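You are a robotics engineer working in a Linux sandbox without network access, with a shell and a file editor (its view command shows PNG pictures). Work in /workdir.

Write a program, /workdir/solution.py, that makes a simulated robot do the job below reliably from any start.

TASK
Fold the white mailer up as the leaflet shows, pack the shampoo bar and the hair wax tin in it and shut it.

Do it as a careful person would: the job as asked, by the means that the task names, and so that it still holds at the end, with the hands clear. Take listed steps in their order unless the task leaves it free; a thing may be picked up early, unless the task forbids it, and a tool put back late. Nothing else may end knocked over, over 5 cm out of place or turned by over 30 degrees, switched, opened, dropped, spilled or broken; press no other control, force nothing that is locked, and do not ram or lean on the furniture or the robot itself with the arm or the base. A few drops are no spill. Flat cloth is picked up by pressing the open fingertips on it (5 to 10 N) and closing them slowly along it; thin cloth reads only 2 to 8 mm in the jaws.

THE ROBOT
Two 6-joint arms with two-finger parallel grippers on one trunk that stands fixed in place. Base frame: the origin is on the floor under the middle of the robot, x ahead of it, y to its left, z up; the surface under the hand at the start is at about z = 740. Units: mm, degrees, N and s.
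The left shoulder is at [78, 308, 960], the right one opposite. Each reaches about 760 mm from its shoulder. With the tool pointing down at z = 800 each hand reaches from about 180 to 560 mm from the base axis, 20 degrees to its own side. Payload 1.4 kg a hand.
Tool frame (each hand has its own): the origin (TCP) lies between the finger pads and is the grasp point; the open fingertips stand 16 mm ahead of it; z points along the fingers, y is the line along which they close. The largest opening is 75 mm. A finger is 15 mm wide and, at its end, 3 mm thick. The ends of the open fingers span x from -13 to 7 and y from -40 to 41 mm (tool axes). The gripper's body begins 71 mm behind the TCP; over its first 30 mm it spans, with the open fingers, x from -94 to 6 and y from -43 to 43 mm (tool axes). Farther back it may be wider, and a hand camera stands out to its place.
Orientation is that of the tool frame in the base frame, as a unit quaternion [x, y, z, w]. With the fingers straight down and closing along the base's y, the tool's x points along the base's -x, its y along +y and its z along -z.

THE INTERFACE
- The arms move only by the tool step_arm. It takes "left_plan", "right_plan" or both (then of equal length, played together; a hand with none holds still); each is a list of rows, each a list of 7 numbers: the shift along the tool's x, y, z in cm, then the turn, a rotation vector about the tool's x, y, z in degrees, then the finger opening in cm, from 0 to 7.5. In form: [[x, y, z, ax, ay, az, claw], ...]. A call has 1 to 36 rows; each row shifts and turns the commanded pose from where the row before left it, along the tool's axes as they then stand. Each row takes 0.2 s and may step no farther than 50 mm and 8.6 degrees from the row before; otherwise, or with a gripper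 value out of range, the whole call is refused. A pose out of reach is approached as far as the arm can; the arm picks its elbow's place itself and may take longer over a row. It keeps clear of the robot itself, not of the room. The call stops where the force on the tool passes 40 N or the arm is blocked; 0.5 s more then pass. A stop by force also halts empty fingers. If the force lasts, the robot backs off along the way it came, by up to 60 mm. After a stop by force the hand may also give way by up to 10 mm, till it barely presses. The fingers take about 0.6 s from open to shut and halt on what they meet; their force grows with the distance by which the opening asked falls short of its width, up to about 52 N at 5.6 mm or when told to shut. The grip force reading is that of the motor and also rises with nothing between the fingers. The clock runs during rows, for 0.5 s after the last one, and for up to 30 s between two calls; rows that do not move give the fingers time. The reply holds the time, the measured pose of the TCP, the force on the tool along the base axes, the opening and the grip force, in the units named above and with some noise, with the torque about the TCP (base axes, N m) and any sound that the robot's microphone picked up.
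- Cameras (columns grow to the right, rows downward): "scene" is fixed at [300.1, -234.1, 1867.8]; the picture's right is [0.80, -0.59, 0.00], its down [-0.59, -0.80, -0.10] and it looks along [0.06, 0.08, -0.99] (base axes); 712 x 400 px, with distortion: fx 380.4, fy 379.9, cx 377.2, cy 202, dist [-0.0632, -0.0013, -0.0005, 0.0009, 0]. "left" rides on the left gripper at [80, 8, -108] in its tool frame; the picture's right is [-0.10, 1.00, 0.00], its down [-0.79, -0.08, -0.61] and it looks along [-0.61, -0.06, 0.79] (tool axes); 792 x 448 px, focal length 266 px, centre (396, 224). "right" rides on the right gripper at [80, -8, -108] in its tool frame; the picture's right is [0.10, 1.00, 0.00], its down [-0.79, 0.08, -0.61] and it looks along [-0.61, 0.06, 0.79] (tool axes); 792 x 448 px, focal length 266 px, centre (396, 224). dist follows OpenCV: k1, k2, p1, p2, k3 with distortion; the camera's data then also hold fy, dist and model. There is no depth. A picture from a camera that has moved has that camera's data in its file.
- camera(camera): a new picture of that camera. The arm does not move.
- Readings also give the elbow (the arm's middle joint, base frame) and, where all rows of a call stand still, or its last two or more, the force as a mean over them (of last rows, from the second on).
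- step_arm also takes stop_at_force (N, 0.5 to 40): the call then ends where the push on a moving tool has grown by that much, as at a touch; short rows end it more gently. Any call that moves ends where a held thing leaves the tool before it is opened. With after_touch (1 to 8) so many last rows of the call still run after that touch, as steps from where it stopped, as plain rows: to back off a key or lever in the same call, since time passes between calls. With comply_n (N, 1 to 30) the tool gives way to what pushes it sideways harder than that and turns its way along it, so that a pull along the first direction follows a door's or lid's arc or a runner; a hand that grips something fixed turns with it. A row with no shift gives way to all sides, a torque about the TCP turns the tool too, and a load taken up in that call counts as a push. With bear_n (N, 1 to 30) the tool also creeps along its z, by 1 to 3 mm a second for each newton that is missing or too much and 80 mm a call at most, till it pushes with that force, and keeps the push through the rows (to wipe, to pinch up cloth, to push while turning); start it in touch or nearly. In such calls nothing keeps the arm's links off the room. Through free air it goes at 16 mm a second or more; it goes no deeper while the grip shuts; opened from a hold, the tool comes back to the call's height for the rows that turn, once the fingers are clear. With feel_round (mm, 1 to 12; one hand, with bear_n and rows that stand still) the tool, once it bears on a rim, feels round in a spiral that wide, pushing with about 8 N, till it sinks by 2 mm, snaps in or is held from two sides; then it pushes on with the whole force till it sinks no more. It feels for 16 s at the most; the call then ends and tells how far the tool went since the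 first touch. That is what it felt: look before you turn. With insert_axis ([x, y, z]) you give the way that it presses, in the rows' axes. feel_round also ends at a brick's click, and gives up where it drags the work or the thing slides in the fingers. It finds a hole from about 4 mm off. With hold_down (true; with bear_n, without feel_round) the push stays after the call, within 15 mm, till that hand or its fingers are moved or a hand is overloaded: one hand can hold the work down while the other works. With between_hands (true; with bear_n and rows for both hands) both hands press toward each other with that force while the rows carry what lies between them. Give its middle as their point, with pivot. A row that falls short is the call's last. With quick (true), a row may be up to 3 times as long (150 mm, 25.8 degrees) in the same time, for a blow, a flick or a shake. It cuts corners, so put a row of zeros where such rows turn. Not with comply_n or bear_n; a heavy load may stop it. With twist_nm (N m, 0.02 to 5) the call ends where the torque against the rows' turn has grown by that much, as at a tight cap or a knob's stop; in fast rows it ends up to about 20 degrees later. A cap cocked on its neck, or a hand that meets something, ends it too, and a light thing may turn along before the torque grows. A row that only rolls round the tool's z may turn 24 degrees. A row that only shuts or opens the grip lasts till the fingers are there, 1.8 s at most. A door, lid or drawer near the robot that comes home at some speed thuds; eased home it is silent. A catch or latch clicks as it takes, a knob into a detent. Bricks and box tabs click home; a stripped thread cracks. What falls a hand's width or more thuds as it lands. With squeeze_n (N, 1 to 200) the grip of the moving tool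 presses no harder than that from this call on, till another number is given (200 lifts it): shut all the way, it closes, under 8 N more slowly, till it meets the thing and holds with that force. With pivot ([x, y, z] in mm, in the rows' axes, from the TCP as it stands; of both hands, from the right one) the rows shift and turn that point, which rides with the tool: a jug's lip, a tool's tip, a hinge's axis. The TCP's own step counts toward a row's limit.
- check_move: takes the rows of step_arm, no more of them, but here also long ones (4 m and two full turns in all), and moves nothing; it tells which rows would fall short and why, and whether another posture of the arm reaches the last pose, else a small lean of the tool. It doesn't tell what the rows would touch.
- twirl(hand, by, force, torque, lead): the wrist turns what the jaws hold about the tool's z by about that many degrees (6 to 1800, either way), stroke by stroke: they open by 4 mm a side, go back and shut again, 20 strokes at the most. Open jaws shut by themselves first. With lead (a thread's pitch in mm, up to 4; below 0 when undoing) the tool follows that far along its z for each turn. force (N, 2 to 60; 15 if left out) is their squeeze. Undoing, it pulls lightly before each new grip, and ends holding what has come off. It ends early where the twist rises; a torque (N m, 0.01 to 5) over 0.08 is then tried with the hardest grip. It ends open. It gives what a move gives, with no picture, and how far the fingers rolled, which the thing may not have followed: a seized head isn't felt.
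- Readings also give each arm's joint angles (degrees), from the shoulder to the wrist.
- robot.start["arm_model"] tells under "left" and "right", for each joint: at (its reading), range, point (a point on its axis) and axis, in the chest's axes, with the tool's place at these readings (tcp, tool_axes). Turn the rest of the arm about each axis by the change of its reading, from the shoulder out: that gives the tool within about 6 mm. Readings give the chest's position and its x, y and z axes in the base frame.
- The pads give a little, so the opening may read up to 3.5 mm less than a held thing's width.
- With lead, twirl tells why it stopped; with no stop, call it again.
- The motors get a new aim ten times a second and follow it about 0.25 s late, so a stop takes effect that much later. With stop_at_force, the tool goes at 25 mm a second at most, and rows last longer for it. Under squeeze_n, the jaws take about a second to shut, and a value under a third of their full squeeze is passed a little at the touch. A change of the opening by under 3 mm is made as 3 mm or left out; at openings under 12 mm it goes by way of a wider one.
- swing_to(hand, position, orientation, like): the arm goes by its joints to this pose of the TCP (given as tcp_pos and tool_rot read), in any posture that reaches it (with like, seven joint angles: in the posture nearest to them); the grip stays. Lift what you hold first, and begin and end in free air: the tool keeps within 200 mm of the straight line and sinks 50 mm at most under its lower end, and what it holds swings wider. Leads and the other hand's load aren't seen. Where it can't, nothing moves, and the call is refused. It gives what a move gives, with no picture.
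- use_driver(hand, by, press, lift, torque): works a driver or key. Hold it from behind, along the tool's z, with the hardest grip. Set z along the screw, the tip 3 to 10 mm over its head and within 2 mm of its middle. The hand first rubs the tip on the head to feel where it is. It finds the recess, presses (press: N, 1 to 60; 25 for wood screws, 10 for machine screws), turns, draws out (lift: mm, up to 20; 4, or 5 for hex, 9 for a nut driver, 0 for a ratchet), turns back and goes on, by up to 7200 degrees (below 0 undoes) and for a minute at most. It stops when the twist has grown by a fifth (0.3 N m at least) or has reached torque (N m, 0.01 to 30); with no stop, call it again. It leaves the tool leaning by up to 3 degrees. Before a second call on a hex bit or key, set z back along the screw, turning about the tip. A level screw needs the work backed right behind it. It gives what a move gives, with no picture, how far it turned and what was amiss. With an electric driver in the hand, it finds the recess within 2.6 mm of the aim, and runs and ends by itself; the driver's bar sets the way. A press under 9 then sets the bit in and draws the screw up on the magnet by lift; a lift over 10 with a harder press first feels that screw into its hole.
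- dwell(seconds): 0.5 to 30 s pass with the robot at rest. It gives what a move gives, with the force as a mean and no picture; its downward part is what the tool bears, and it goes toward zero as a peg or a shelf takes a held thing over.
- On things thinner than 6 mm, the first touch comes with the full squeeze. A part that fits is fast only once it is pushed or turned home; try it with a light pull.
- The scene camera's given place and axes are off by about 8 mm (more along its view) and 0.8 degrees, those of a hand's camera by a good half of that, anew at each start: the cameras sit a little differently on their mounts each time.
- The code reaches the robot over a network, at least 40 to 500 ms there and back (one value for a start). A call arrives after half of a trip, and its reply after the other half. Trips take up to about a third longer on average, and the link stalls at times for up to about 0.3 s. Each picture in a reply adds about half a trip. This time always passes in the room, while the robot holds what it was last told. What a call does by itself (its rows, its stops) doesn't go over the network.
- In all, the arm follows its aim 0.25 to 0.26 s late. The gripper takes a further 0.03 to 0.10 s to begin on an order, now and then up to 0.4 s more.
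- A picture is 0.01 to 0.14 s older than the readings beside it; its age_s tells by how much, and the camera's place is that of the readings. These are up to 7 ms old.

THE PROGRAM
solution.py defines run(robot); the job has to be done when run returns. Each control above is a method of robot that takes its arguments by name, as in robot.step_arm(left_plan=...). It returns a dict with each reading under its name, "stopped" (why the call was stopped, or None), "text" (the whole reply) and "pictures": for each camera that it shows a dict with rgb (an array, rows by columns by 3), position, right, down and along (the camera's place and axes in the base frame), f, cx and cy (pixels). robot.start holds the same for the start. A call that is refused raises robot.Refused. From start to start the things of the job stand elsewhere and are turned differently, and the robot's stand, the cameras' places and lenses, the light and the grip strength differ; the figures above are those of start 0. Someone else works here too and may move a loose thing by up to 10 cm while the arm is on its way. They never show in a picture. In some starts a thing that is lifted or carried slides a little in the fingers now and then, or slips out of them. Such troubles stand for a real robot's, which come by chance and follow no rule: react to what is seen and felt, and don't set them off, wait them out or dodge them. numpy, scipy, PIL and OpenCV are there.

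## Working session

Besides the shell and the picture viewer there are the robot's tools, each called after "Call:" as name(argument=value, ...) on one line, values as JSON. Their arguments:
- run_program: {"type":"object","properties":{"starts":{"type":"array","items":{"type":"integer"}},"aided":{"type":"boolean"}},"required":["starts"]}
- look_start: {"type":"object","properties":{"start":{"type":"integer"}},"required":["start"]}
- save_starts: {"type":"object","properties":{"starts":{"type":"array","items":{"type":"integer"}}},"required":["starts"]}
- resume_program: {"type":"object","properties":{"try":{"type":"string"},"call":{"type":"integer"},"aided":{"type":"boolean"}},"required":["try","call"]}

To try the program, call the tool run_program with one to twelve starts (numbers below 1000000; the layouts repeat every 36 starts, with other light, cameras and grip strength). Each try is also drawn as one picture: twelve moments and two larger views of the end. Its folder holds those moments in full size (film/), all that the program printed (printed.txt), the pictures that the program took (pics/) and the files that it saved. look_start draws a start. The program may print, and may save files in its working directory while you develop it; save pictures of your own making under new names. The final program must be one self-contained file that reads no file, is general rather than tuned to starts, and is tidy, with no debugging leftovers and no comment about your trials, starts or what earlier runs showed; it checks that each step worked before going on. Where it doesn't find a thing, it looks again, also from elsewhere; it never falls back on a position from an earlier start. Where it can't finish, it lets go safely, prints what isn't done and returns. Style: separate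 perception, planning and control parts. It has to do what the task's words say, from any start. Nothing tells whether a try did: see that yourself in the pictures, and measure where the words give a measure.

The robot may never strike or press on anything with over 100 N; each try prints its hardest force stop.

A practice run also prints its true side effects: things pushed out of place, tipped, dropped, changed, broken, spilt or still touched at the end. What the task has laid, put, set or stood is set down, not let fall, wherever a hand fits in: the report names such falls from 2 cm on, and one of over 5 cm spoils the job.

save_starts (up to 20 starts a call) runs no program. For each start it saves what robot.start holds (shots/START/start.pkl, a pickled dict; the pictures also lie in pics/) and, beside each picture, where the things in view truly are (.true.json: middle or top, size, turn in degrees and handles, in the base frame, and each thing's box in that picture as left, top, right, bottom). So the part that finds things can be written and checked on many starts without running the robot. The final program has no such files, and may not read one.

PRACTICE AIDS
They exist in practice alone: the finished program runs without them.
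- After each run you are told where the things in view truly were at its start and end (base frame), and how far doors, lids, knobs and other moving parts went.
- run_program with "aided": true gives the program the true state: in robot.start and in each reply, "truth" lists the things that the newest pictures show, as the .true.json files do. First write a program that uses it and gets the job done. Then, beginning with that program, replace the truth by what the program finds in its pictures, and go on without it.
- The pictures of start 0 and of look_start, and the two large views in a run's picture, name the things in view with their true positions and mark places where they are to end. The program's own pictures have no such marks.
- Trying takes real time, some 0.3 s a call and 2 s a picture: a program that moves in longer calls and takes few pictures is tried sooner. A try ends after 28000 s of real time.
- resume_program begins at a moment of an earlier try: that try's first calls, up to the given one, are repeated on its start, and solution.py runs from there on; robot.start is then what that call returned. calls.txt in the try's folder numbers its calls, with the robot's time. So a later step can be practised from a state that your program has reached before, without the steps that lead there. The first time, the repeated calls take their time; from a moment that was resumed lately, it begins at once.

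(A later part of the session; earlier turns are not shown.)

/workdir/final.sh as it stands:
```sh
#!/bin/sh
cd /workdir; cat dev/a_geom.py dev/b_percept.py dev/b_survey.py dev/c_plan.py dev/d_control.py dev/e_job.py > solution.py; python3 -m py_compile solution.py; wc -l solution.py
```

Call:
run_program(starts=[194,193,166], aided=true)

```text
start 194: the program ran to its end; ended at 139 s after 95 calls; force stops 0; side effects: none; picture: runs/097_start194/film.png
truly, at the start (base frame, mm): white mailer middle [451.0, 14.0, 741.0], turned -135.0 degrees; shampoo bar middle [478.0, 245.0, 750.0], turned -77.0 degrees; white mailer inside top [453.0, 11.0, 743.0], turned -135.0 degrees; hair wax tin middle [357.0, -276.0, 749.0], turned 55.0 degrees; white mailer right inner wall middle [323.0, -114.0, 741.0], turned to -0.0 degrees (shut 90.0, open 0.0); white mailer right wall top middle [346.0, -90.0, 741.0], turned to -0.0 degrees (shut 90.0, open 0.0); white mailer right back ear middle [435.0, -115.0, 741.0], turned to 0.0 degrees (shut 90.0, open 0.0); white mailer right outer wall middle [370.0, -67.0, 741.0], turned to -0.0 degrees (shut 90.0, open 0.0); white mailer right lid wing middle [499.0, -168.0, 741.0], turned to 0.0 degrees (shut 90.0, open 0.0); white mailer right front ear middle [321.0, -1.0, 741.0], turned to -0.0 degrees (shut 90.0, open 0.0); white mailer back wall middle [509.0, -44.0, 741.0], turned to -0.0 degrees (shut 90.0, open 0.0); white mailer lid middle [565.0, -101.0, 741.0], turned to -0.0 degrees (shut 90.0, open 0.0); white mailer front wall middle [393.0, 72.0, 741.0], turned to 0.0 degrees (shut 90.0, open 0.0); white mailer tuck flap middle [619.0, -155.0, 741.0], turned to -0.0 degrees (shut 90.0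, open 0.0); white mailer left back ear middle [580.0, 29.0, 741.0], turned to 0.0 degrees (shut 90.0, open 0.0); white mailer left lid wing middle [632.0, -34.0, 741.0], turned to 0.0 degrees (shut 90.0, open 0.0)
truly, at the end (base frame, mm): white mailer middle [416.0, -4.0, 742.0], turned -178.0 degrees; shampoo bar middle [491.0, 456.0, 750.0], turned -1.0 degrees; white mailer inside top [416.0, -8.0, 743.0], turned -178.0 degrees; hair wax tin middle [490.0, -460.0, 749.0], turned 55.0 degrees; white mailer tuck flap middle [423.0, -243.0, 741.0], turned to -0.0 degrees (shut 90.0, open 0.0); white mailer right lid wing middle [326.0, -169.0, 742.0], turned to 0.0 degrees (shut 90.0, open 0.0); white mailer lid middle [421.0, -166.0, 742.0], turned to -0.0 degrees (shut 90.0, open 0.0); white mailer left lid wing middle [515.0, -164.0, 742.0], turned to 0.0 degrees (shut 90.0, open 0.0); white mailer right back ear middle [316.0, -87.0, 742.0], turned to 0.0 degrees (shut 90.0, open 0.0); white mailer back wall middle [419.0, -86.0, 742.0], turned to 0.0 degrees (shut 90.0, open 0.0); white mailer right front ear middle [312.0, 74.0, 742.0], turned to 0.0 degrees (shut 90.0, open 0.0); white mailer front wall middle [414.0, 78.0, 742.0], turned to -0.0 degrees (shut 90.0, open 0.0); white mailer left front ear middle [517.0, 80.0, 742.0], turned to 0.0 degrees (shut 90.0, open 0.0); white mailer left back ear middle [521.0, -81.0, 742.0], turned to 0.0 degrees (shut 90.0, open 0.0); white mailer right outer wall middle [302.0, -7.0, 742.0], turned to 0.0 degrees (shut 90.0, open 0.0); white mailer right wall top middle [269.0, -8.0, 742.0], turned to -0.0 degrees (shut 90.0, open 0.0)
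truly, parts that move: white mailer right inner wall turns from 90 (shut) to 0 (open) degrees: -0 at the start, -0 to -0 on the way, -0 at the end; white mailer right wall top turns from 90 (shut) to 0 (open) degrees: -0 at the start, -0 to -0 on the way, -0 at the end; white mailer right back ear turns from 90 (shut) to 0 (open) degrees: 0 at the start, 0 to 0 on the way, 0 at the end; white mailer right outer wall turns from 90 (shut) to 0 (open) degrees: -0 at the start, -0 to -0 on the way, 0 at the end; white mailer right lid wing turns from 90 (shut) to 0 (open) degrees: 0 at the start, 0 to 0 on the way, 0 at the end; white mailer right front ear turns from 90 (shut) to 0 (open) degrees: -0 at the start, -0 to -0 on the way, 0 at the end; white mailer back wall turns from 90 (shut) to 0 (open) degrees: -0 at the start, -0 to -0 on the way, 0 at the end; white mailer lid turns from 90 (shut) to 0 (open) degrees: -0 at the start, -0 to -0 on the way, -0 at the end

start 193: the program ran to its end; ended at 122 s after 76 calls; force stops 0; side effects: none; picture: runs/097_start193/film.png
truly, at the start (base frame, mm): white mailer middle [433.0, -151.0, 741.0], turned 106.0 degrees; shampoo bar middle [445.0, 366.0, 750.0], turned -110.0 degrees; white mailer inside top [429.0, -152.0, 743.0], turned 106.0 degrees; hair wax tin middle [395.0, -441.0, 749.0], turned 124.0 degrees; white mailer left lid wing middle [304.0, -287.0, 741.0], turned to 0.0 degrees (shut 90.0, open 0.0); white mailer lid middle [277.0, -197.0, 741.0], turned to -0.0 degrees (shut 90.0, open 0.0); white mailer left back ear middle [385.0, -272.0, 741.0], turned to 0.0 degrees (shut 90.0, open 0.0); white mailer back wall middle [354.0, -174.0, 741.0], turned to -0.0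 degrees (shut 90.0, open 0.0); white mailer tuck flap middle [204.0, -218.0, 741.0], turned to -0.0 degrees (shut 90.0, open 0.0); white mailer right lid wing middle [250.0, -106.0, 741.0], turned to 0.0 degrees (shut 90.0, open 0.0); white mailer left outer wall middle [465.0, -260.0, 741.0], turned to -0.0 degrees (shut 90.0, open 0.0); white mailer right back ear middle [327.0, -75.0, 741.0], turned to 0.0 degrees (shut 90.0, open 0.0); white mailer left wall top middle [475.0, -292.0, 741.0], turned to -0.0 degrees (shut 90.0, open 0.0); white mailer left inner wall middle [484.0, -324.0, 741.0], turned to -0.0 degrees (shut 90.0, open 0.0); white mailer right outer wall middle [401.0, -41.0, 741.0], turned to -0.0 degrees (shut 90.0, open 0.0); white mailer left front ear middle [539.0, -226.0, 741.0], turned to -0.0 degrees (shut 90.0, open 0.0)
truly, at the end (base frame, mm): white mailer middle [422.0, 4.0, 742.0], turned 175.0 degrees; shampoo bar middle [485.0, 463.0, 750.0], turned 180.0 degrees; white mailer inside top [421.0, 0.0, 743.0], turned 175.0 degrees; hair wax tin middle [395.0, -441.0, 749.0], turned 124.0 degrees; white mailer tuck flap middle [401.0, -234.0, 741.0], turned to 0.0 degrees (shut 90.0, open 0.0); white mailer right lid wing middle [314.0, -150.0, 742.0], turned to 0.0 degrees (shut 90.0, open 0.0); white mailer lid middle [408.0, -158.0, 742.0], turned to -0.0 degrees (shut 90.0, open 0.0); white mailer left lid wing middle [502.0, -166.0, 742.0], turned to 0.0 degrees (shut 90.0, open 0.0); white mailer right front ear middle [326.0, 93.0, 742.0], turned to 0.0 degrees (shut 90.0, open 0.0); white mailer right back ear middle [313.0, -67.0, 742.0], turned to 0.0 degrees (shut 90.0, open 0.0); white mailer back wall middle [415.0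, -78.0, 742.0], turned to 0.0 degrees (shut 90.0, open 0.0); white mailer front wall middle [428.0, 86.0, 742.0], turned to -0.0 degrees (shut 90.0, open 0.0); white mailer left back ear middle [517.0, -85.0, 742.0], turned to 0.0 degrees (shut 90.0, open 0.0); white mailer right outer wall middle [308.0, 14.0, 742.0], turned to 0.0 degrees (shut 90.0, open 0.0); white mailer right wall top middle [274.0, 17.0, 742.0], turned to 0.0 degrees (shut 90.0, open 0.0); white mailer left front ear middle [531.0, 76.0, 742.0], turned to 0.0 degrees (shut 90.0, open 0.0)
truly, parts that move: white mailer left lid wing turns from 90 (shut) to 0 (open) degrees: 0 at the start, 0 to 0 on the way, 0 at the end; white mailer lid turns from 90 (shut) to 0 (open) degrees: -0 at the start, -0 to -0 on the way, -0 at the end; white mailer left back ear turns from 90 (shut) to 0 (open) degrees: 0 at the start, 0 to 0 on the way, 0 at the end; white mailer back wall turns from 90 (shut) to 0 (open) degrees: -0 at the start, -0 to -0 on the way, 0 at the end; white mailer tuck flap turns from 90 (shut) to 0 (open) degrees: -0 at the start, -0 to -0 on the way, 0 at the end; white mailer right lid wing turns from 90 (shut) to 0 (open) degrees: 0 at the start, 0 to 0 on the way, 0 at the end; white mailer left outer wall turns from 90 (shut) to 0 (open) degrees: -0 at the start, -0 to -0 on the way, 0 at the end; white mailer right back ear turns from 90 (shut) to 0 (open) degrees: 0 at the start, 0 to 0 on the way, 0 at the end

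start 166: the program ran to its end; ended at 155 s after 105 calls; force stops 0; side effects: none; picture: runs/097_start166/film.png
truly, at the start (base frame, mm): white mailer middle [434.0, -45.0, 741.0], turned -121.0 degrees; shampoo bar middle [490.0, 274.0, 750.0], turned -46.0 degrees; white mailer inside top [438.0, -47.0, 743.0], turned -121.0 degrees; hair wax tin middle [410.0, -412.0, 749.0], turned -7.0 degrees; white mailer right inner wall middle [341.0, -200.0, 741.0], turned to -0.0 degrees (shut 90.0, open 0.0); white mailer right wall top middle [358.0, -172.0, 741.0], turned to -0.0 degrees (shut 90.0, open 0.0); white mailer right outer wall middle [375.0, -143.0, 741.0], turned to -0.0 degrees (shut 90.0, open 0.0); white mailer left front ear middle [418.0, 84.0, 741.0], turned to -0.0 degrees (shut 90.0, open 0.0); white mailer front wall middle [364.0, -3.0, 741.0], turned to 0.0 degrees (shut 90.0, open 0.0); white mailer right front ear middle [312.0, -91.0, 741.0], turned to -0.0 degrees (shut 90.0, open 0.0); white mailer right back ear middle [450.0, -174.0, 741.0], turned to 0.0 degrees (shut 90.0, open 0.0); white mailer left outer wall middle [493.0, 53.0, 741.0], turned to -0.0 degrees (shut 90.0, open 0.0); white mailer left wall top middle [511.0, 82.0, 741.0], turned to -0.0 degrees (shut 90.0, open 0.0); white mailer right lid wing middle [525.0, -210.0, 741.0], turned to 0.0 degrees (shut 90.0, open 0.0); white mailer left inner wall middle [528.0, 110.0, 741.0], turned to -0.0 degrees (shut 90.0, open 0.0); white mailer back wall middle [505.0, -87.0, 741.0], turned to -0.0 degrees (shut 90.0, open 0.0)
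truly, at the end (base frame, mm): white mailer middle [415.0, -10.0, 742.0], turned -177.0 degrees; shampoo bar middle [486.0, 452.0, 750.0], turned 0.0 degrees; white mailer inside top [415.0, -14.0, 743.0], turned -177.0 degrees; hair wax tin middle [482.0, -465.0, 749.0], turned -7.0 degrees; white mailer tuck flap middle [427.0, -248.0, 741.0], turned to -0.0 degrees (shut 90.0, open 0.0); white mailer right lid wing middle [329.0, -176.0, 742.0], turned to 0.0 degrees (shut 90.0, open 0.0); white mailer lid middle [423.0, -172.0, 741.0], turned to 0.0 degrees (shut 90.0, open 0.0); white mailer right back ear middle [316.0, -95.0, 742.0], turned to 0.0 degrees (shut 90.0, open 0.0); white mailer left lid wing middle [517.0, -167.0, 742.0], turned to 0.0 degrees (shut 90.0, open 0.0); white mailer back wall middle [419.0, -92.0, 742.0], turned to -0.0 degrees (shut 90.0, open 0.0); white mailer right front ear middle [308.0, 66.0, 742.0], turned to 0.0 degrees (shut 90.0, open 0.0); white mailer front wall middle [411.0, 72.0, 741.0], turned to 0.0 degrees (shut 90.0, open 0.0); white mailer left front ear middle [513.0, 76.0, 742.0], turned to 0.0 degrees (shut 90.0, open 0.0); white mailer left back ear middle [521.0, -85.0, 742.0], turned to 0.0 degrees (shut 90.0, open 0.0); white mailer right outer wall middle [301.0, -15.0, 742.0], turned to 0.0 degrees (shut 90.0, open 0.0); white mailer right wall top middle [267.0, -17.0, 742.0], turned to 0.0 degrees (shut 90.0, open 0.0)
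truly, parts that move: white mailer right inner wall turns from 90 (shut) to 0 (open) degrees: -0 at the start, -0 to -0 on the way, 0 at the end; white mailer right wall top turns from 90 (shut) to 0 (open) degrees: -0 at the start, -0 to -0 on the way, 0 at the end; white mailer right outer wall turns from 90 (shut) to 0 (open) degrees: -0 at the start, -0 to -0 on the way, 0 at the end; white mailer left front ear turns from 90 (shut) to 0 (open) degrees: -0 at the start, -0 to -0 on the way, 0 at the end; white mailer front wall turns from 90 (shut) to 0 (open) degrees: 0 at the start, 0 to 0 on the way, 0 at the end; white mailer right front ear turns from 90 (shut) to 0 (open) degrees: -0 at the start, -0 to -0 on the way, 0 at the end; white mailer right back ear turns from 90 (shut) to 0 (open) degrees: 0 at the start, 0 to 0 on the way, 0 at the end; white mailer left outer wall turns from 90 (shut) to 0 (open) degrees: -0 at the start, -0 to -0 on the way, 0 at the end
```

```bash
cd /workdir && for d in runs/097*; do echo $d; grep "TIPS\|calibrate\|TROUBLE\|CRASH\|EXIT" $d/log.txt | grep "TIPS\|  G \|TROUBLE\|CRASH\|EXIT" | cut -c1-150; done
```

```text
runs/097_start166
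  G 6-6 calibrate:1506 l 0.97/226 0.1s B[430 -41 -121] err[-4.0 4.2 -0.1]  | 
  G 8-8 calibrate:1506 l 0.99/210 0.1s B[429 -40 -121] err[-5.0 5.0 -0.4]  | 
  TIPS left 3 [74.9, 74.9, 74.9] [0.  0.1 0.2] [ 0.4 -0.5 -5.6] -> [0.  0.1 0.2] [-0.7 -3.7 -1.8]
  G 11-11 calibrate:1506 r 0.99/228 0.1s B[428 -39 -121] err[-6.3 5.5 -0.1]  | 
  G 13-13 calibrate:1506 r 0.96/172 0.1s B[429 -39 -121] err[-4.8 5.7 -0.0]  | 
  TIPS right 3 [74.9, 74.9, 74.9] [-0.2  0.1  0.1] [-0.3  2.1  2.7] -> [-0.2  0.1  0.1] [0.3 2.3 2.7]
  G 93-93 calibrate:1506 l 0.91/206 0.1s B[410 -3 -177] err[-4.9 6.7 0.1]  | 
  G 95-95 calibrate:1506 l 0.95/186 0.1s B[410 -4 -177] err[-4.6 5.8 0.1]  | 
  G 97-97 calibrate:1506 l 0.96/211 0.1s B[410 -4 -177] err[-4.5 5.7 0.0]  | 
  TIPS left 3 [74.9, 74.9, 74.9] [0.1 0.2 0.3] [-1.1 -3.5 -1.8] -> [0.1 0.2 0.3] [-0.9 -3.7 -1.4]
  G 100-100 calibrate:1506 r 0.95/169 0.1s B[410 -4 -177] err[-4.7 5.7 0.0]  | 
  G 102-102 calibrate:1506 r 0.90/190 0.1s B[410 -4 -177] err[-4.7 5.7 0.0]  | 
  G 104-104 calibrate:1506 r 0.97/149 0.1s B[410 -4 -177] err[-4.7 5.8 0.0]  | 
  TIPS right 3 [74.9, 74.9, 74.9] [-0.2  0.1  0.1] [0.4 2.4 2.7] -> [-0.2  0.1  0.1] [0.3 2.4 2.9]
EXIT
runs/097_start193
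  G 6-6 calibrate:1506 l 0.97/196 0.1s B[428 -151 106] err[-4.7 -0.3 0.1]  | 
  G 8-8 calibrate:1506 l 0.97/223 0.1s B[430 -152 106] err[-3.2 -0.8 -0.1]  | 
  TIPS left 3 [75.0, 75.0, 75.0] [-0.4  0.1 -0. ] [0.8 4.1 1.8] -> [-0.5 -0.   0.2] [ 0.6 -0.   6.7]
  G 11-11 calibrate:1506 r 0.98/220 0.1s B[430 -153 106] err[-3.0 -2.2 0.1]  | 
  G 13-13 calibrate:1506 r 0.98/157 0.1s B[430 -154 106] err[-3.5 -3.1 0.1]  | 
  TIPS right 3 [75.0, 75.0, 75.0] [ 0.1 -0.2  0.1] [-3.3  0.4  4.4] -> [ 0.  -0.3  0. ] [-5.9  1.7  2.2]
  G 64-64 calibrate:1506 l 0.92/176 0.1s B[419 -2 175] err[-2.7 -5.7 -0.0]  | 
  G 66-66 calibrate:1506 l 0.92/194 0.1s B[419 -2 175] err[-3.2 -6.2 0.0]  | 
  G 68-68 calibrate:1506 l 0.95/199 0.1s B[419 -2 175] err[-2.9 -6.4 0.0]  | 
  TIPS left 3 [75.0, 75.0, 75.0] [-0.4 -0.1  0.2] [0.6 0.2 6.8] -> [-0.4 -0.1  0.3] [0.7 0.3 6.6]
  G 71-71 calibrate:1506 r 0.98/159 0.1s B[419 -2 175] err[-2.6 -5.9 -0.0]  | 
  G 73-73 calibrate:1506 r 0.91/187 0.1s B[419 -2 175] err[-2.9 -5.5 -0.0]  | 
  G 75-75 calibrate:1506 r 0.96/175 0.1s B[419 -1 175] err[-2.8 -5.4 -0.0]  | 
  TIPS right 3 [75.0, 75.0, 75.0] [ 0.3 -0.5 -0. ] [-5.4  2.4  2.2] -> [ 0.3 -0.5 -0. ] [-5.3  2.4  2.3]
EXIT
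runs/097_start194
  G 6-6 calibrate:1506 l 0.96/230 0.1s B[444 15 -136] err[-6.9 0.8 -0.7]  | 
  G 8-8 calibrate:1506 l 0.97/218 0.1s B[443 15 -136] err[-7.6 0.9 -0.8]  | 
  TIPS left 3 [74.9, 74.9, 74.9] [-0.5  0.2  0.1] [ 0.7  0.5 -7.5] -> [-0.5  0.2  0.1] [-0.  -1.8 -4.9]
  G 11-11 calibrate:1506 r 0.98/209 0.1s B[442 15 -135] err[-9.0 1.1 -0.4]  | 
  G 13-13 calibrate:1506 r 0.99/168 0.1s B[442 15 -135] err[-9.2 1.2 -0.2]  | 
  TIPS right 3 [74.9, 74.9, 74.9] [ 0.4 -0.1 -0.1] [0.2 1.3 1.7] -> [ 0.4  0.3 -0.5] [ 1.1 -0.4  2.9]
  G 83-83 calibrate:1506 l 0.91/181 0.1s B[408 -1 -178] err[-8.0 3.5 -0.5]  | 
  G 85-85 calibrate:1506 l 0.94/189 0.1s B[408 -1 -178] err[-7.9 3.3 -0.5]  | 
  G 87-87 calibrate:1506 l 0.96/208 0.1s B[408 -1 -178] err[-7.9 3.2 -0.5]  | 
  TIPS left 3 [74.5, 74.5, 74.5] [-0.6  0.2  0.1] [-0.1 -1.8 -4.9] -> [-0.6  0.3  0. ] [-0.2 -1.8 -4.9]
  G 90-90 calibrate:1506 r 0.96/176 0.1s B[408 -0 -178] err[-8.2 3.6 -0.4]  | 
  G 92-92 calibrate:1506 r 0.93/194 0.1s B[408 -0 -178] err[-8.4 3.8 -0.5]  | 
  G 94-94 calibrate:1506 r 0.96/169 0.1s B[408 -0 -178] err[-8.3 4.0 -0.5]  | 
  TIPS right 3 [74.9, 74.9, 74.9] [ 0.5  0.1 -0.6] [ 1.5 -0.1  2.9] -> [ 0.5  0.2 -0.6] [ 1.4 -0.2  2.8]
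EXIT
```

```bash
cd /workdir && ./final.sh && cp solution.py tmp/final_098.py && rm -rf tmp/dev_backup_098 && cp -r dev tmp/dev_backup_098 && md5sum solution.py && grep -n "open(\|truth\|pickle\|log(" solution.py
```

```text
2161 solution.py
83e88a717a49f4b85f970769239e221c  solution.py
293:        red, green, blue = np.log(self.rgb + 4).transpose(2, 0, 1)
```

Call:
run_program(starts=[198,199,200,201,202,203,204,205,206,207,208,209])

```text
start 198: the program ran to its end; ended at 1018 s after 594 calls; force stops 0; side effects: none; picture: runs/098_start198/film.png
truly, at the start (base frame, mm): white mailer middle [359.0, 124.0, 741.0], turned 80.0 degrees; shampoo bar middle [252.0, 315.0, 750.0], turned -173.0 degrees; white mailer inside top [355.0, 125.0, 743.0], turned 80.0 degrees; hair wax tin middle [348.0, -280.0, 749.0], turned -12.0 degrees; white mailer right outer wall middle [379.0, 236.0, 741.0], turned to -0.0 degrees (shut 90.0, open 0.0); white mailer right wall top middle [385.0, 270.0, 741.0], turned to -0.0 degrees (shut 90.0, open 0.0); white mailer right back ear middle [298.0, 239.0, 741.0], turned to 0.0 degrees (shut 90.0, open 0.0); white mailer left back ear middle [262.0, 37.0, 741.0], turned to 0.0 degrees (shut 90.0, open 0.0); white mailer left wall top middle [334.0, -22.0, 741.0], turned to -0.0 degrees (shut 90.0, open 0.0); white mailer left inner wall middle [328.0, -54.0, 741.0], turned to -0.0 degrees (shut 90.0, open 0.0); white mailer left outer wall middle [339.0, 12.0, 741.0], turned to -0.0 degrees (shut 90.0, open 0.0); white mailer right inner wall middle [391.0, 302.0, 741.0], turned to -0.0 degrees (shut 90.0, open 0.0); white mailer right front ear middle [457.0, 211.0, 741.0], turned to -0.0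 degrees (shut 90.0, open 0.0); white mailer left lid wing middle [183.0, 60.0, 741.0], turned to 0.0 degrees (shut 90.0, open 0.0); white mailer back wall middle [279.0, 138.0, 741.0], turned to -0.0 degrees (shut 90.0, open 0.0); white mailer right lid wing middle [216.0, 245.0, 741.0], turned to 0.0 degrees (shut 90.0, open 0.0)
truly, at the end (base frame, mm): white mailer right wall top middle [414.0, -85.0, 802.0], turned to 94.0 degrees (shut 90.0, open 0.0); white mailer left wall top middle [415.0, 75.0, 802.0], turned to 93.9 degrees (shut 90.0, open 0.0); white mailer right outer wall middle [414.0, -88.0, 772.0], turned to 89.6 degrees (shut 90.0, open 0.0); white mailer left outer wall middle [415.0, 79.0, 772.0], turned to 89.6 degrees (shut 90.0, open 0.0); white mailer right inner wall middle [414.0, -81.0, 772.0], turned to 85.3 degrees (shut 90.0, open 0.0); white mailer right lid wing middle [415.0, -77.0, 778.0], turned to 89.0 degrees (shut 90.0, open 0.0); white mailer left inner wall middle [415.0, 71.0, 772.0], turned to 85.4 degrees (shut 90.0, open 0.0); white mailer left lid wing middle [416.0, 67.0, 778.0], turned to 89.0 degrees (shut 90.0, open 0.0); white mailer lid middle [415.0, -5.0, 800.0], turned to 91.5 degrees (shut 90.0, open 0.0); white mailer front wall middle [363.0, -5.0, 772.0], turned to 89.3 degrees (shut 90.0, open 0.0); white mailer back wall middle [465.0, -5.0, 772.0], turned to 91.1 degrees (shut 90.0, open 0.0)
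truly, parts that move: white mailer right outer wall turns from 90 (shut) to 0 (open) degrees: -0 at the start, -0 to 90.4 on the way, 89.6 at the end; white mailer right wall top turns from 90 (shut) to 0 (open) degrees: -0 at the start, -0 to 98.8 on the way, 94 at the end; white mailer right back ear turns from 90 (shut) to 0 (open) degrees: 0 at the start, -20.1 to 170.2 on the way, 90.2 at the end; white mailer left back ear turns from 90 (shut) to 0 (open) degrees: 0 at the start, -20.1 to 159.5 on the way, 89.4 at the end; white mailer left wall top turns from 90 (shut) to 0 (open) degrees: -0 at the start, -0 to 95.3 on the way, 93.9 at the end; white mailer left inner wall turns from 90 (shut) to 0 (open) degrees: -0 at the start, -0 to 113.5 on the way, 85.4 at the end; white mailer left outer wall turns from 90 (shut) to 0 (open) degrees: -0 at the start, -0 to 90.6 on the way, 89.6 at the end; white mailer right inner wall turns from 90 (shut) to 0 (open) degrees: -0 at the start, -0 to 111 on the way, 85.3 at the end
Trouble when trying to make room on the right: stopped in row 15 (right hand): the held thing left the tool; the commanded pose is now the measured one.
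The mailer is folded, packed and shut.

start 199: the program ran to its end; ended at 986 s after 552 calls; force stops 0; side effects: none; picture: runs/098_start199/film.png
truly, at the start (base frame, mm): white mailer middle [474.0, 43.0, 741.0], turned -45.0 degrees; shampoo bar middle [458.0, 350.0, 750.0], turned 136.0 degrees; white mailer inside top [477.0, 45.0, 743.0], turned -45.0 degrees; hair wax tin middle [323.0, -170.0, 749.0], turned -32.0 degrees; white mailer left inner wall middle [346.0, 171.0, 741.0], turned to -0.0 degrees (shut 90.0, open 0.0); white mailer left wall top middle [370.0, 147.0, 741.0], turned to -0.0 degrees (shut 90.0, open 0.0); white mailer left outer wall middle [394.0, 123.0, 741.0], turned to -0.0 degrees (shut 90.0, open 0.0); white mailer left back ear middle [459.0, 172.0, 741.0], turned to 0.0 degrees (shut 90.0, open 0.0); white mailer left front ear middle [345.0, 58.0, 741.0], turned to -0.0 degrees (shut 90.0, open 0.0); white mailer front wall middle [416.0, -15.0, 741.0], turned to 0.0 degrees (shut 90.0, open 0.0); white mailer left lid wing middle [523.0, 224.0, 741.0], turned to 0.0 degrees (shut 90.0, open 0.0); white mailer back wall middle [532.0, 100.0, 741.0], turned to -0.0 degrees (shut 90.0, open 0.0); white mailer right front ear middle [489.0, -87.0, 741.0], turned to -0.0 degrees (shut 90.0, open 0.0); white mailer lid middle [589.0, 157.0, 741.0], turned to -0.0 degrees (shut 90.0, open 0.0); white mailer right outer wall middle [554.0, -38.0, 741.0], turned to -0.0 degrees (shut 90.0, open 0.0); white mailer right back ear middle [603.0, 27.0, 741.0], turned to 0.0 degrees (shut 90.0, open 0.0)
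truly, at the end (base frame, mm): white mailer right wall top middle [410.0, -80.0, 802.0], turned to 94.0 degrees (shut 90.0, open 0.0); white mailer left wall top middle [405.0, 80.0, 802.0], turned to 93.9 degrees (shut 90.0, open 0.0); white mailer right outer wall middle [410.0, -83.0, 772.0], turned to 89.6 degrees (shut 90.0, open 0.0); white mailer left outer wall middle [405.0, 84.0, 772.0], turned to 89.6 degrees (shut 90.0, open 0.0); white mailer right inner wall middle [410.0, -76.0, 772.0], turned to 85.3 degrees (shut 90.0, open 0.0); white mailer right lid wing middle [411.0, -72.0, 778.0], turned to 89.1 degrees (shut 90.0, open 0.0); white mailer left inner wall middle [406.0, 76.0, 772.0], turned to 85.4 degrees (shut 90.0, open 0.0); white mailer left lid wing middle [407.0, 72.0, 778.0], turned to 90.3 degrees (shut 90.0, open 0.0); white mailer lid middle [408.0, 0.0, 800.0], turned to 91.5 degrees (shut 90.0, open 0.0); white mailer front wall middle [356.0, -1.0, 772.0], turned to 89.3 degrees (shut 90.0, open 0.0); white mailer back wall middle [459.0, 1.0, 772.0], turned to 91.1 degrees (shut 90.0, open 0.0)
truly, parts that move: white mailer left inner wall turns from 90 (shut) to 0 (open) degrees: -0 at the start, -0 to 111.1 on the way, 85.4 at the end; white mailer left wall top turns from 90 (shut) to 0 (open) degrees: -0 at the start, -0 to 97.8 on the way, 93.9 at the end; white mailer left outer wall turns from 90 (shut) to 0 (open) degrees: -0 at the start, -0 to 90.5 on the way, 89.6 at the end; white mailer left back ear turns from 90 (shut) to 0 (open) degrees: 0 at the start, -22 to 158.1 on the way, 89.4 at the end; white mailer left front ear turns from 90 (shut) to 0 (open) degrees: -0 at the start, -14.1 to 163.2 on the way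, 89.4 at the end; white mailer front wall turns from 90 (shut) to 0 (open) degrees: 0 at the start, 0 to 141.6 on the way, 89.3 at the end; white mailer left lid wing turns from 90 (shut) to 0 (open) degrees: 0 at the start, 0 to 152.6 on the way, 90.3 at the end; white mailer back wall turns from 90 (shut) to 0 (open) degrees: -0 at the start, -0 to 144.3 on the way, 91.1 at the end
The mailer is folded, packed and shut.

start 200: the program ran to its end; ended at 987 s after 555 calls; force stops 0; side effects: none; picture: runs/098_start200/film.png
truly, at the start (base frame, mm): white mailer middle [419.0, -194.0, 741.0], turned -75.0 degrees; shampoo bar middle [380.0, 303.0, 750.0], turned 21.0 degrees; white mailer inside top [423.0, -193.0, 743.0], turned -75.0 degrees; hair wax tin middle [358.0, -434.0, 749.0], turned -47.0 degrees; white mailer right front ear middle [369.0, -314.0, 741.0], turned to -0.0 degrees (shut 90.0, open 0.0); white mailer front wall middle [340.0, -216.0, 741.0], turned to 0.0 degrees (shut 90.0, open 0.0); white mailer right outer wall middle [449.0, -304.0, 741.0], turned to -0.0 degrees (shut 90.0, open 0.0); white mailer right wall top middle [458.0, -337.0, 741.0], turned to -0.0 degrees (shut 90.0, open 0.0); white mailer left front ear middle [314.0, -117.0, 741.0], turned to -0.0 degrees (shut 90.0, open 0.0); white mailer right inner wall middle [467.0, -369.0, 741.0], turned to -0.0 degrees (shut 90.0, open 0.0); white mailer right back ear middle [524.0, -272.0, 741.0], turned to 0.0 degrees (shut 90.0, open 0.0); white mailer left outer wall middle [389.0, -84.0, 741.0], turned to -0.0 degrees (shut 90.0, open 0.0); white mailer back wall middle [498.0, -172.0, 741.0], turned to -0.0 degrees (shut 90.0,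 open 0.0); white mailer left wall top middle [380.0, -52.0, 741.0], turned to -0.0 degrees (shut 90.0, open 0.0); white mailer left back ear middle [470.0, -74.0, 741.0], turned to 0.0 degrees (shut 90.0, open 0.0); white mailer left inner wall middle [371.0, -20.0, 741.0], turned to -0.0 degrees (shut 90.0, open 0.0)
truly, at the end (base frame, mm): white mailer right wall top middle [407.0, -88.0, 802.0], turned to 94.1 degrees (shut 90.0, open 0.0); white mailer left wall top middle [408.0, 73.0, 802.0], turned to 94.0 degrees (shut 90.0, open 0.0); white mailer right outer wall middle [407.0, -91.0, 772.0], turned to 89.6 degrees (shut 90.0, open 0.0); white mailer left outer wall middle [408.0, 76.0, 772.0], turned to 89.6 degrees (shut 90.0, open 0.0); white mailer right inner wall middle [407.0, -84.0, 772.0], turned to 85.2 degrees (shut 90.0, open 0.0); white mailer right lid wing middle [409.0, -80.0, 778.0], turned to 89.0 degrees (shut 90.0, open 0.0); white mailer left inner wall middle [408.0, 69.0, 772.0], turned to 85.3 degrees (shut 90.0, open 0.0); white mailer left lid wing middle [409.0, 65.0, 778.0], turned to 89.0 degrees (shut 90.0, open 0.0); white mailer lid middle [408.0, -8.0, 800.0], turned to 91.5 degrees (shut 90.0, open 0.0); white mailer front wall middle [356.0, -8.0, 772.0], turned to 89.3 degrees (shut 90.0, open 0.0); white mailer back wall middle [458.0, -8.0, 772.0], turned to 91.1 degrees (shut 90.0, open 0.0)
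truly, parts that move: white mailer right front ear turns from 90 (shut) to 0 (open) degrees: -0 at the start, -13.1 to 163.2 on the way, 89.9 at the end; white mailer front wall turns from 90 (shut) to 0 (open) degrees: 0 at the start, 0 to 141.2 on the way, 89.3 at the end; white mailer right outer wall turns from 90 (shut) to 0 (open) degrees: -0 at the start, -0 to 90.4 on the way, 89.6 at the end; white mailer right wall top turns from 90 (shut) to 0 (open) degrees: -0 at the start, -0 to 98.8 on the way, 94.1 at the end; white mailer left front ear turns from 90 (shut) to 0 (open) degrees: -0 at the start, -13.1 to 166.5 on the way, 89.5 at the end; white mailer right inner wall turns from 90 (shut) to 0 (open) degrees: -0 at the start, -0 to 111.1 on the way, 85.2 at the end; white mailer right back ear turns from 90 (shut) to 0 (open) degrees: 0 at the start, -21.6 to 170 on the way, 90.1 at the end; white mailer left outer wall turns from 90 (shut) to 0 (open) degrees: -0 at the start, -0 to 90.6 on the way, 89.6 at the end
The mailer is folded, packed and shut.

start 201: the program ran to its end; ended at 987 s after 563 calls; force stops 0; side effects: none; picture: runs/098_start201/film.png
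truly, at the start (base frame, mm): white mailer middle [450.0, -155.0, 741.0], turned 41.0 degrees; shampoo bar middle [531.0, 314.0, 750.0], turned -39.0 degrees; white mailer inside top [448.0, -152.0, 743.0], turned 41.0 degrees; hair wax tin middle [394.0, -381.0, 749.0], turned -144.0 degrees; white mailer left inner wall middle [314.0, -274.0, 741.0], turned to -0.0 degrees (shut 90.0, open 0.0); white mailer left wall top middle [339.0, -252.0, 741.0], turned to -0.0 degrees (shut 90.0, open 0.0); white mailer left front ear middle [426.0, -283.0, 741.0], turned to -0.0 degrees (shut 90.0, open 0.0); white mailer left outer wall middle [364.0, -230.0, 741.0], turned to -0.0 degrees (shut 90.0, open 0.0)
truly, at the end (base frame, mm): white mailer right wall top middle [414.0, -89.0, 802.0], turned to 93.8 degrees (shut 90.0, open 0.0); white mailer left wall top middle [412.0, 72.0, 802.0], turned to 93.9 degrees (shut 90.0, open 0.0); white mailer right outer wall middle [414.0, -92.0, 772.0], turned to 89.6 degrees (shut 90.0, open 0.0); white mailer right inner wall middle [414.0, -85.0, 772.0], turned to 85.5 degrees (shut 90.0, open 0.0); white mailer right lid wing middle [415.0, -81.0, 778.0], turned to 89.1 degrees (shut 90.0, open 0.0); white mailer left outer wall middle [412.0, 75.0, 772.0], turned to 89.6 degrees (shut 90.0, open 0.0); white mailer left inner wall middle [412.0, 68.0, 772.0], turned to 85.4 degrees (shut 90.0, open 0.0); white mailer left lid wing middle [414.0, 64.0, 778.0], turned to 89.0 degrees (shut 90.0, open 0.0); white mailer lid middle [414.0, -8.0, 800.0], turned to 91.5 degrees (shut 90.0, open 0.0); white mailer front wall middle [361.0, -9.0, 772.0], turned to 89.3 degrees (shut 90.0, open 0.0); white mailer back wall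 middle [464.0, -8.0, 772.0], turned to 91.1 degrees (shut 90.0, open 0.0)
truly, parts that move: white mailer left inner wall turns from 90 (shut) to 0 (open) degrees: -0 at the start, -0 to 109 on the way, 85.4 at the end; white mailer left wall top turns from 90 (shut) to 0 (open) degrees: -0 at the start, -0 to 98.2 on the way, 93.9 at the end; white mailer left front ear turns from 90 (shut) to 0 (open) degrees: -0 at the start, -19 to 161.8 on the way, 89.4 at the end; white mailer left outer wall turns from 90 (shut) to 0 (open) degrees: -0 at the start, -0 to 90.5 on the way, 89.6 at the end; white mailer left back ear turns from 90 (shut) to 0 (open) degrees: 0 at the start, -23.5 to 166.2 on the way, 89.4 at the end; white mailer front wall turns from 90 (shut) to 0 (open) degrees: 0 at the start, 0 to 143.2 on the way, 89.3 at the end; white mailer left lid wing turns from 90 (shut) to 0 (open) degrees: 0 at the start, 0 to 148.2 on the way, 89 at the end; white mailer back wall turns from 90 (shut) to 0 (open) degrees: -0 at the start, -0 to 144.9 on the way, 91.1 at the end
The mailer is folded, packed and shut.

start 202: the program ran to its end; ended at 1017 s after 555 calls; force stops 0; side effects: none; picture: runs/098_start202/film.png
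truly, at the start (base frame, mm): white mailer middle [434.0, -45.0, 741.0], turned -121.0 degrees; shampoo bar middle [490.0, 274.0, 750.0], turned -46.0 degrees; white mailer inside top [438.0, -47.0, 743.0], turned -121.0 degrees; hair wax tin middle [410.0, -412.0, 749.0], turned -7.0 degrees; white mailer right inner wall middle [341.0, -200.0, 741.0], turned to -0.0 degrees (shut 90.0, open 0.0); white mailer right wall top middle [358.0, -172.0, 741.0], turned to -0.0 degrees (shut 90.0, open 0.0); white mailer right outer wall middle [375.0, -143.0, 741.0], turned to -0.0 degrees (shut 90.0, open 0.0); white mailer right front ear middle [312.0, -91.0, 741.0], turned to -0.0 degrees (shut 90.0, open 0.0); white mailer right back ear middle [450.0, -174.0, 741.0], turned to 0.0 degrees (shut 90.0, open 0.0); white mailer right lid wing middle [525.0, -210.0, 741.0], turned to 0.0 degrees (shut 90.0, open 0.0); white mailer front wall middle [364.0, -3.0, 741.0], turned to 0.0 degrees (shut 90.0, open 0.0); white mailer back wall middle [505.0, -87.0, 741.0], turned to -0.0 degrees (shut 90.0, open 0.0); white mailer lid middle [573.0, -129.0, 741.0], turned to -0.0 degrees (shut 90.0, open 0.0); white mailer left front ear middle [418.0, 84.0, 741.0], turned to -0.0 degrees (shut 90.0, open 0.0); white mailer left outer wall middle [493.0, 53.0, 741.0], turned to -0.0 degrees (shut 90.0, open 0.0); white mailer left back ear middle [556.0, 1.0, 741.0], turned to 0.0 degrees (shut 90.0, open 0.0)
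truly, at the end (base frame, mm): white mailer left wall top middle [422.0, 86.0, 802.0], turned to 93.9 degrees (shut 90.0, open 0.0); white mailer right wall top middle [419.0, -75.0, 802.0], turned to 93.9 degrees (shut 90.0, open 0.0); white mailer left outer wall middle [422.0, 89.0, 772.0], turned to 89.6 degrees (shut 90.0, open 0.0); white mailer left inner wall middle [422.0, 82.0, 772.0], turned to 85.4 degrees (shut 90.0, open 0.0); white mailer left lid wing middle [423.0, 78.0, 778.0], turned to 89.0 degrees (shut 90.0, open 0.0); white mailer right outer wall middle [419.0, -78.0, 772.0], turned to 89.6 degrees (shut 90.0, open 0.0); white mailer right inner wall middle [419.0, -71.0, 772.0], turned to 85.4 degrees (shut 90.0, open 0.0); white mailer right lid wing middle [421.0, -67.0, 778.0], turned to 89.0 degrees (shut 90.0, open 0.0); white mailer lid middle [421.0, 6.0, 800.0], turned to 91.5 degrees (shut 90.0, open 0.0); white mailer front wall middle [369.0, 6.0, 772.0], turned to 89.3 degrees (shut 90.0, open 0.0); white mailer tuck flap middle [372.0, 6.0, 771.0], turned to 88.1 degrees (shut 90.0, open 0.0); white mailer back wall middle [471.0, 5.0, 772.0], turned to 91.1 degrees (shut 90.0, open 0.0)
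truly, parts that move: white mailer right inner wall turns from 90 (shut) to 0 (open) degrees: -0 at the start, -0 to 109.2 on the way, 85.4 at the end; white mailer right wall top turns from 90 (shut) to 0 (open) degrees: -0 at the start, -0 to 99 on the way, 93.9 at the end; white mailer right outer wall turns from 90 (shut) to 0 (open) degrees: -0 at the start, -0 to 90.5 on the way, 89.6 at the end; white mailer right front ear turns from 90 (shut) to 0 (open) degrees: -0 at the start, -9.4 to 165.8 on the way, 90 at the end; white mailer right back ear turns from 90 (shut) to 0 (open) degrees: 0 at the start, -21.4 to 169.9 on the way, 89.6 at the end; white mailer right lid wing turns from 90 (shut) to 0 (open) degrees: 0 at the start, 0 to 147 on the way, 89 at the end; white mailer front wall turns from 90 (shut) to 0 (open) degrees: 0 at the start, 0 to 139.4 on the way, 89.3 at the end; white mailer back wall turns from 90 (shut) to 0 (open) degrees: -0 at the start, -0 to 144.1 on the way, 91.1 at the end
The mailer is folded, packed and shut.

start 203: the program ran to its end; ended at 561 s after 298 calls; force stops 1, the hardest at 40 N; side effects: none; picture: runs/098_start203/film.png
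truly, at the start (base frame, mm): white mailer middle [356.0, 61.0, 741.0], turned -75.0 degrees; shampoo bar middle [451.0, 364.0, 750.0], turned 131.0 degrees; white mailer inside top [360.0, 62.0, 743.0], turned -75.0 degrees; hair wax tin middle [496.0, -317.0, 749.0], turned 152.0 degrees; white mailer left inner wall middle [311.0, 236.0, 741.0], turned to -0.0 degrees (shut 90.0, open 0.0); white mailer left wall top middle [319.0, 204.0, 741.0], turned to -0.0 degrees (shut 90.0, open 0.0); white mailer right inner wall middle [402.0, -114.0, 741.0], turned to -0.0 degrees (shut 90.0, open 0.0); white mailer left outer wall middle [328.0, 171.0, 741.0], turned to -0.0 degrees (shut 90.0, open 0.0); white mailer right wall top middle [393.0, -82.0, 741.0], turned to -0.0 degrees (shut 90.0, open 0.0); white mailer left front ear middle [253.0, 140.0, 741.0], turned to -0.0 degrees (shut 90.0, open 0.0)
truly, at the end (base frame, mm): white mailer middle [423.0, -14.0, 741.0], turned -70.0 degrees; shampoo bar middle [473.0, 462.0, 750.0], turned 179.0 degrees; white mailer inside top [427.0, -13.0, 743.0], turned -70.0 degrees; hair wax tin middle [478.0, -452.0, 749.0], turned 152.0 degrees; white mailer right front ear middle [400.0, -132.0, 768.0], turned to -1.1 degrees (shut 90.0, open 0.0); white mailer left inner wall middle [360.0, 156.0, 742.0], turned to 0.0 degrees (shut 90.0, open 0.0); white mailer left lid wing middle [454.0, 98.0, 851.0], turned to 0.0 degrees (shut 90.0, open 0.0); white mailer right inner wall middle [486.0, -183.0, 742.0], turned to -0.0 degrees (shut 90.0, open 0.0); white mailer left wall top middle [372.0, 125.0, 742.0], turned to -0.0 degrees (shut 90.0, open 0.0); white mailer right wall top middle [475.0, -153.0, 742.0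], turned to -0.0 degrees (shut 90.0, open 0.0); white mailer left back ear middle [443.0, 103.0, 770.0], turned to -6.8 degrees (shut 90.0, open 0.0); white mailer right outer wall middle [463.0, -121.0, 742.0], turned to 0.1 degrees (shut 90.0, open 0.0); white mailer left outer wall middle [383.0, 93.0, 742.0], turned to 0.0 degrees (shut 90.0, open 0.0); white mailer left front ear middle [328.0, 60.0, 768.0], turned to -1.1 degrees (shut 90.0, open 0.0); white mailer right lid wing middle [520.0, -79.0, 851.0], turned to -1.4 degrees (shut 90.0, open 0.0); white mailer front wall middle [364.0, -36.0, 769.0], turned to 67.6 degrees (shut 90.0, open 0.0)
truly, parts that move: white mailer left inner wall turns from 90 (shut) to 0 (open) degrees: -0 at the start, -0 to -0 on the way, 0 at the end; white mailer left wall top turns from 90 (shut) to 0 (open) degrees: -0 at the start, -0 to -0 on the way, -0 at the end; white mailer right inner wall turns from 90 (shut) to 0 (open) degrees: -0 at the start, -0 to -0 on the way, -0 at the end; white mailer left outer wall turns from 90 (shut) to 0 (open) degrees: -0 at the start, -0 to 0.8 on the way, 0 at the end; white mailer right wall top turns from 90 (shut) to 0 (open) degrees: -0 at the start, -0 to -0 on the way, -0 at the end; white mailer left front ear turns from 90 (shut) to 0 (open) degrees: -0 at the start, -12.8 to 0.1 on the way, -1.1 at the end; white mailer left back ear turns from 90 (shut) to 0 (open) degrees: 0 at the start, -23.1 to 0 on the way, -6.8 at the end; white mailer left lid wing turns from 90 (shut) to 0 (open) degrees: 0 at the start, 0 to 0 on the way, 0 at the end
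Trouble when trying to fold the left wall: the mailer does not look as it should.
Trouble when trying to fold the left wall: the mailer does not look as it should.
Trouble when trying to fold the left wall: the mailer does not look as it should.
Trouble when trying to fold the left wall: the mailer does not look as it should.
Trouble when trying to fold the left wall: the mailer does not look as it should.
Not done: fold the left wall; lean the lid back; fold the right wall; pack the thing on the left; pack the thing on the right; fold the tuck and the right wing; fold the left wing; shut the lid.

start 204: the program ran to its end; ended at 1188 s after 607 calls; force stops 0; side effects: none; picture: runs/098_start204/film.png
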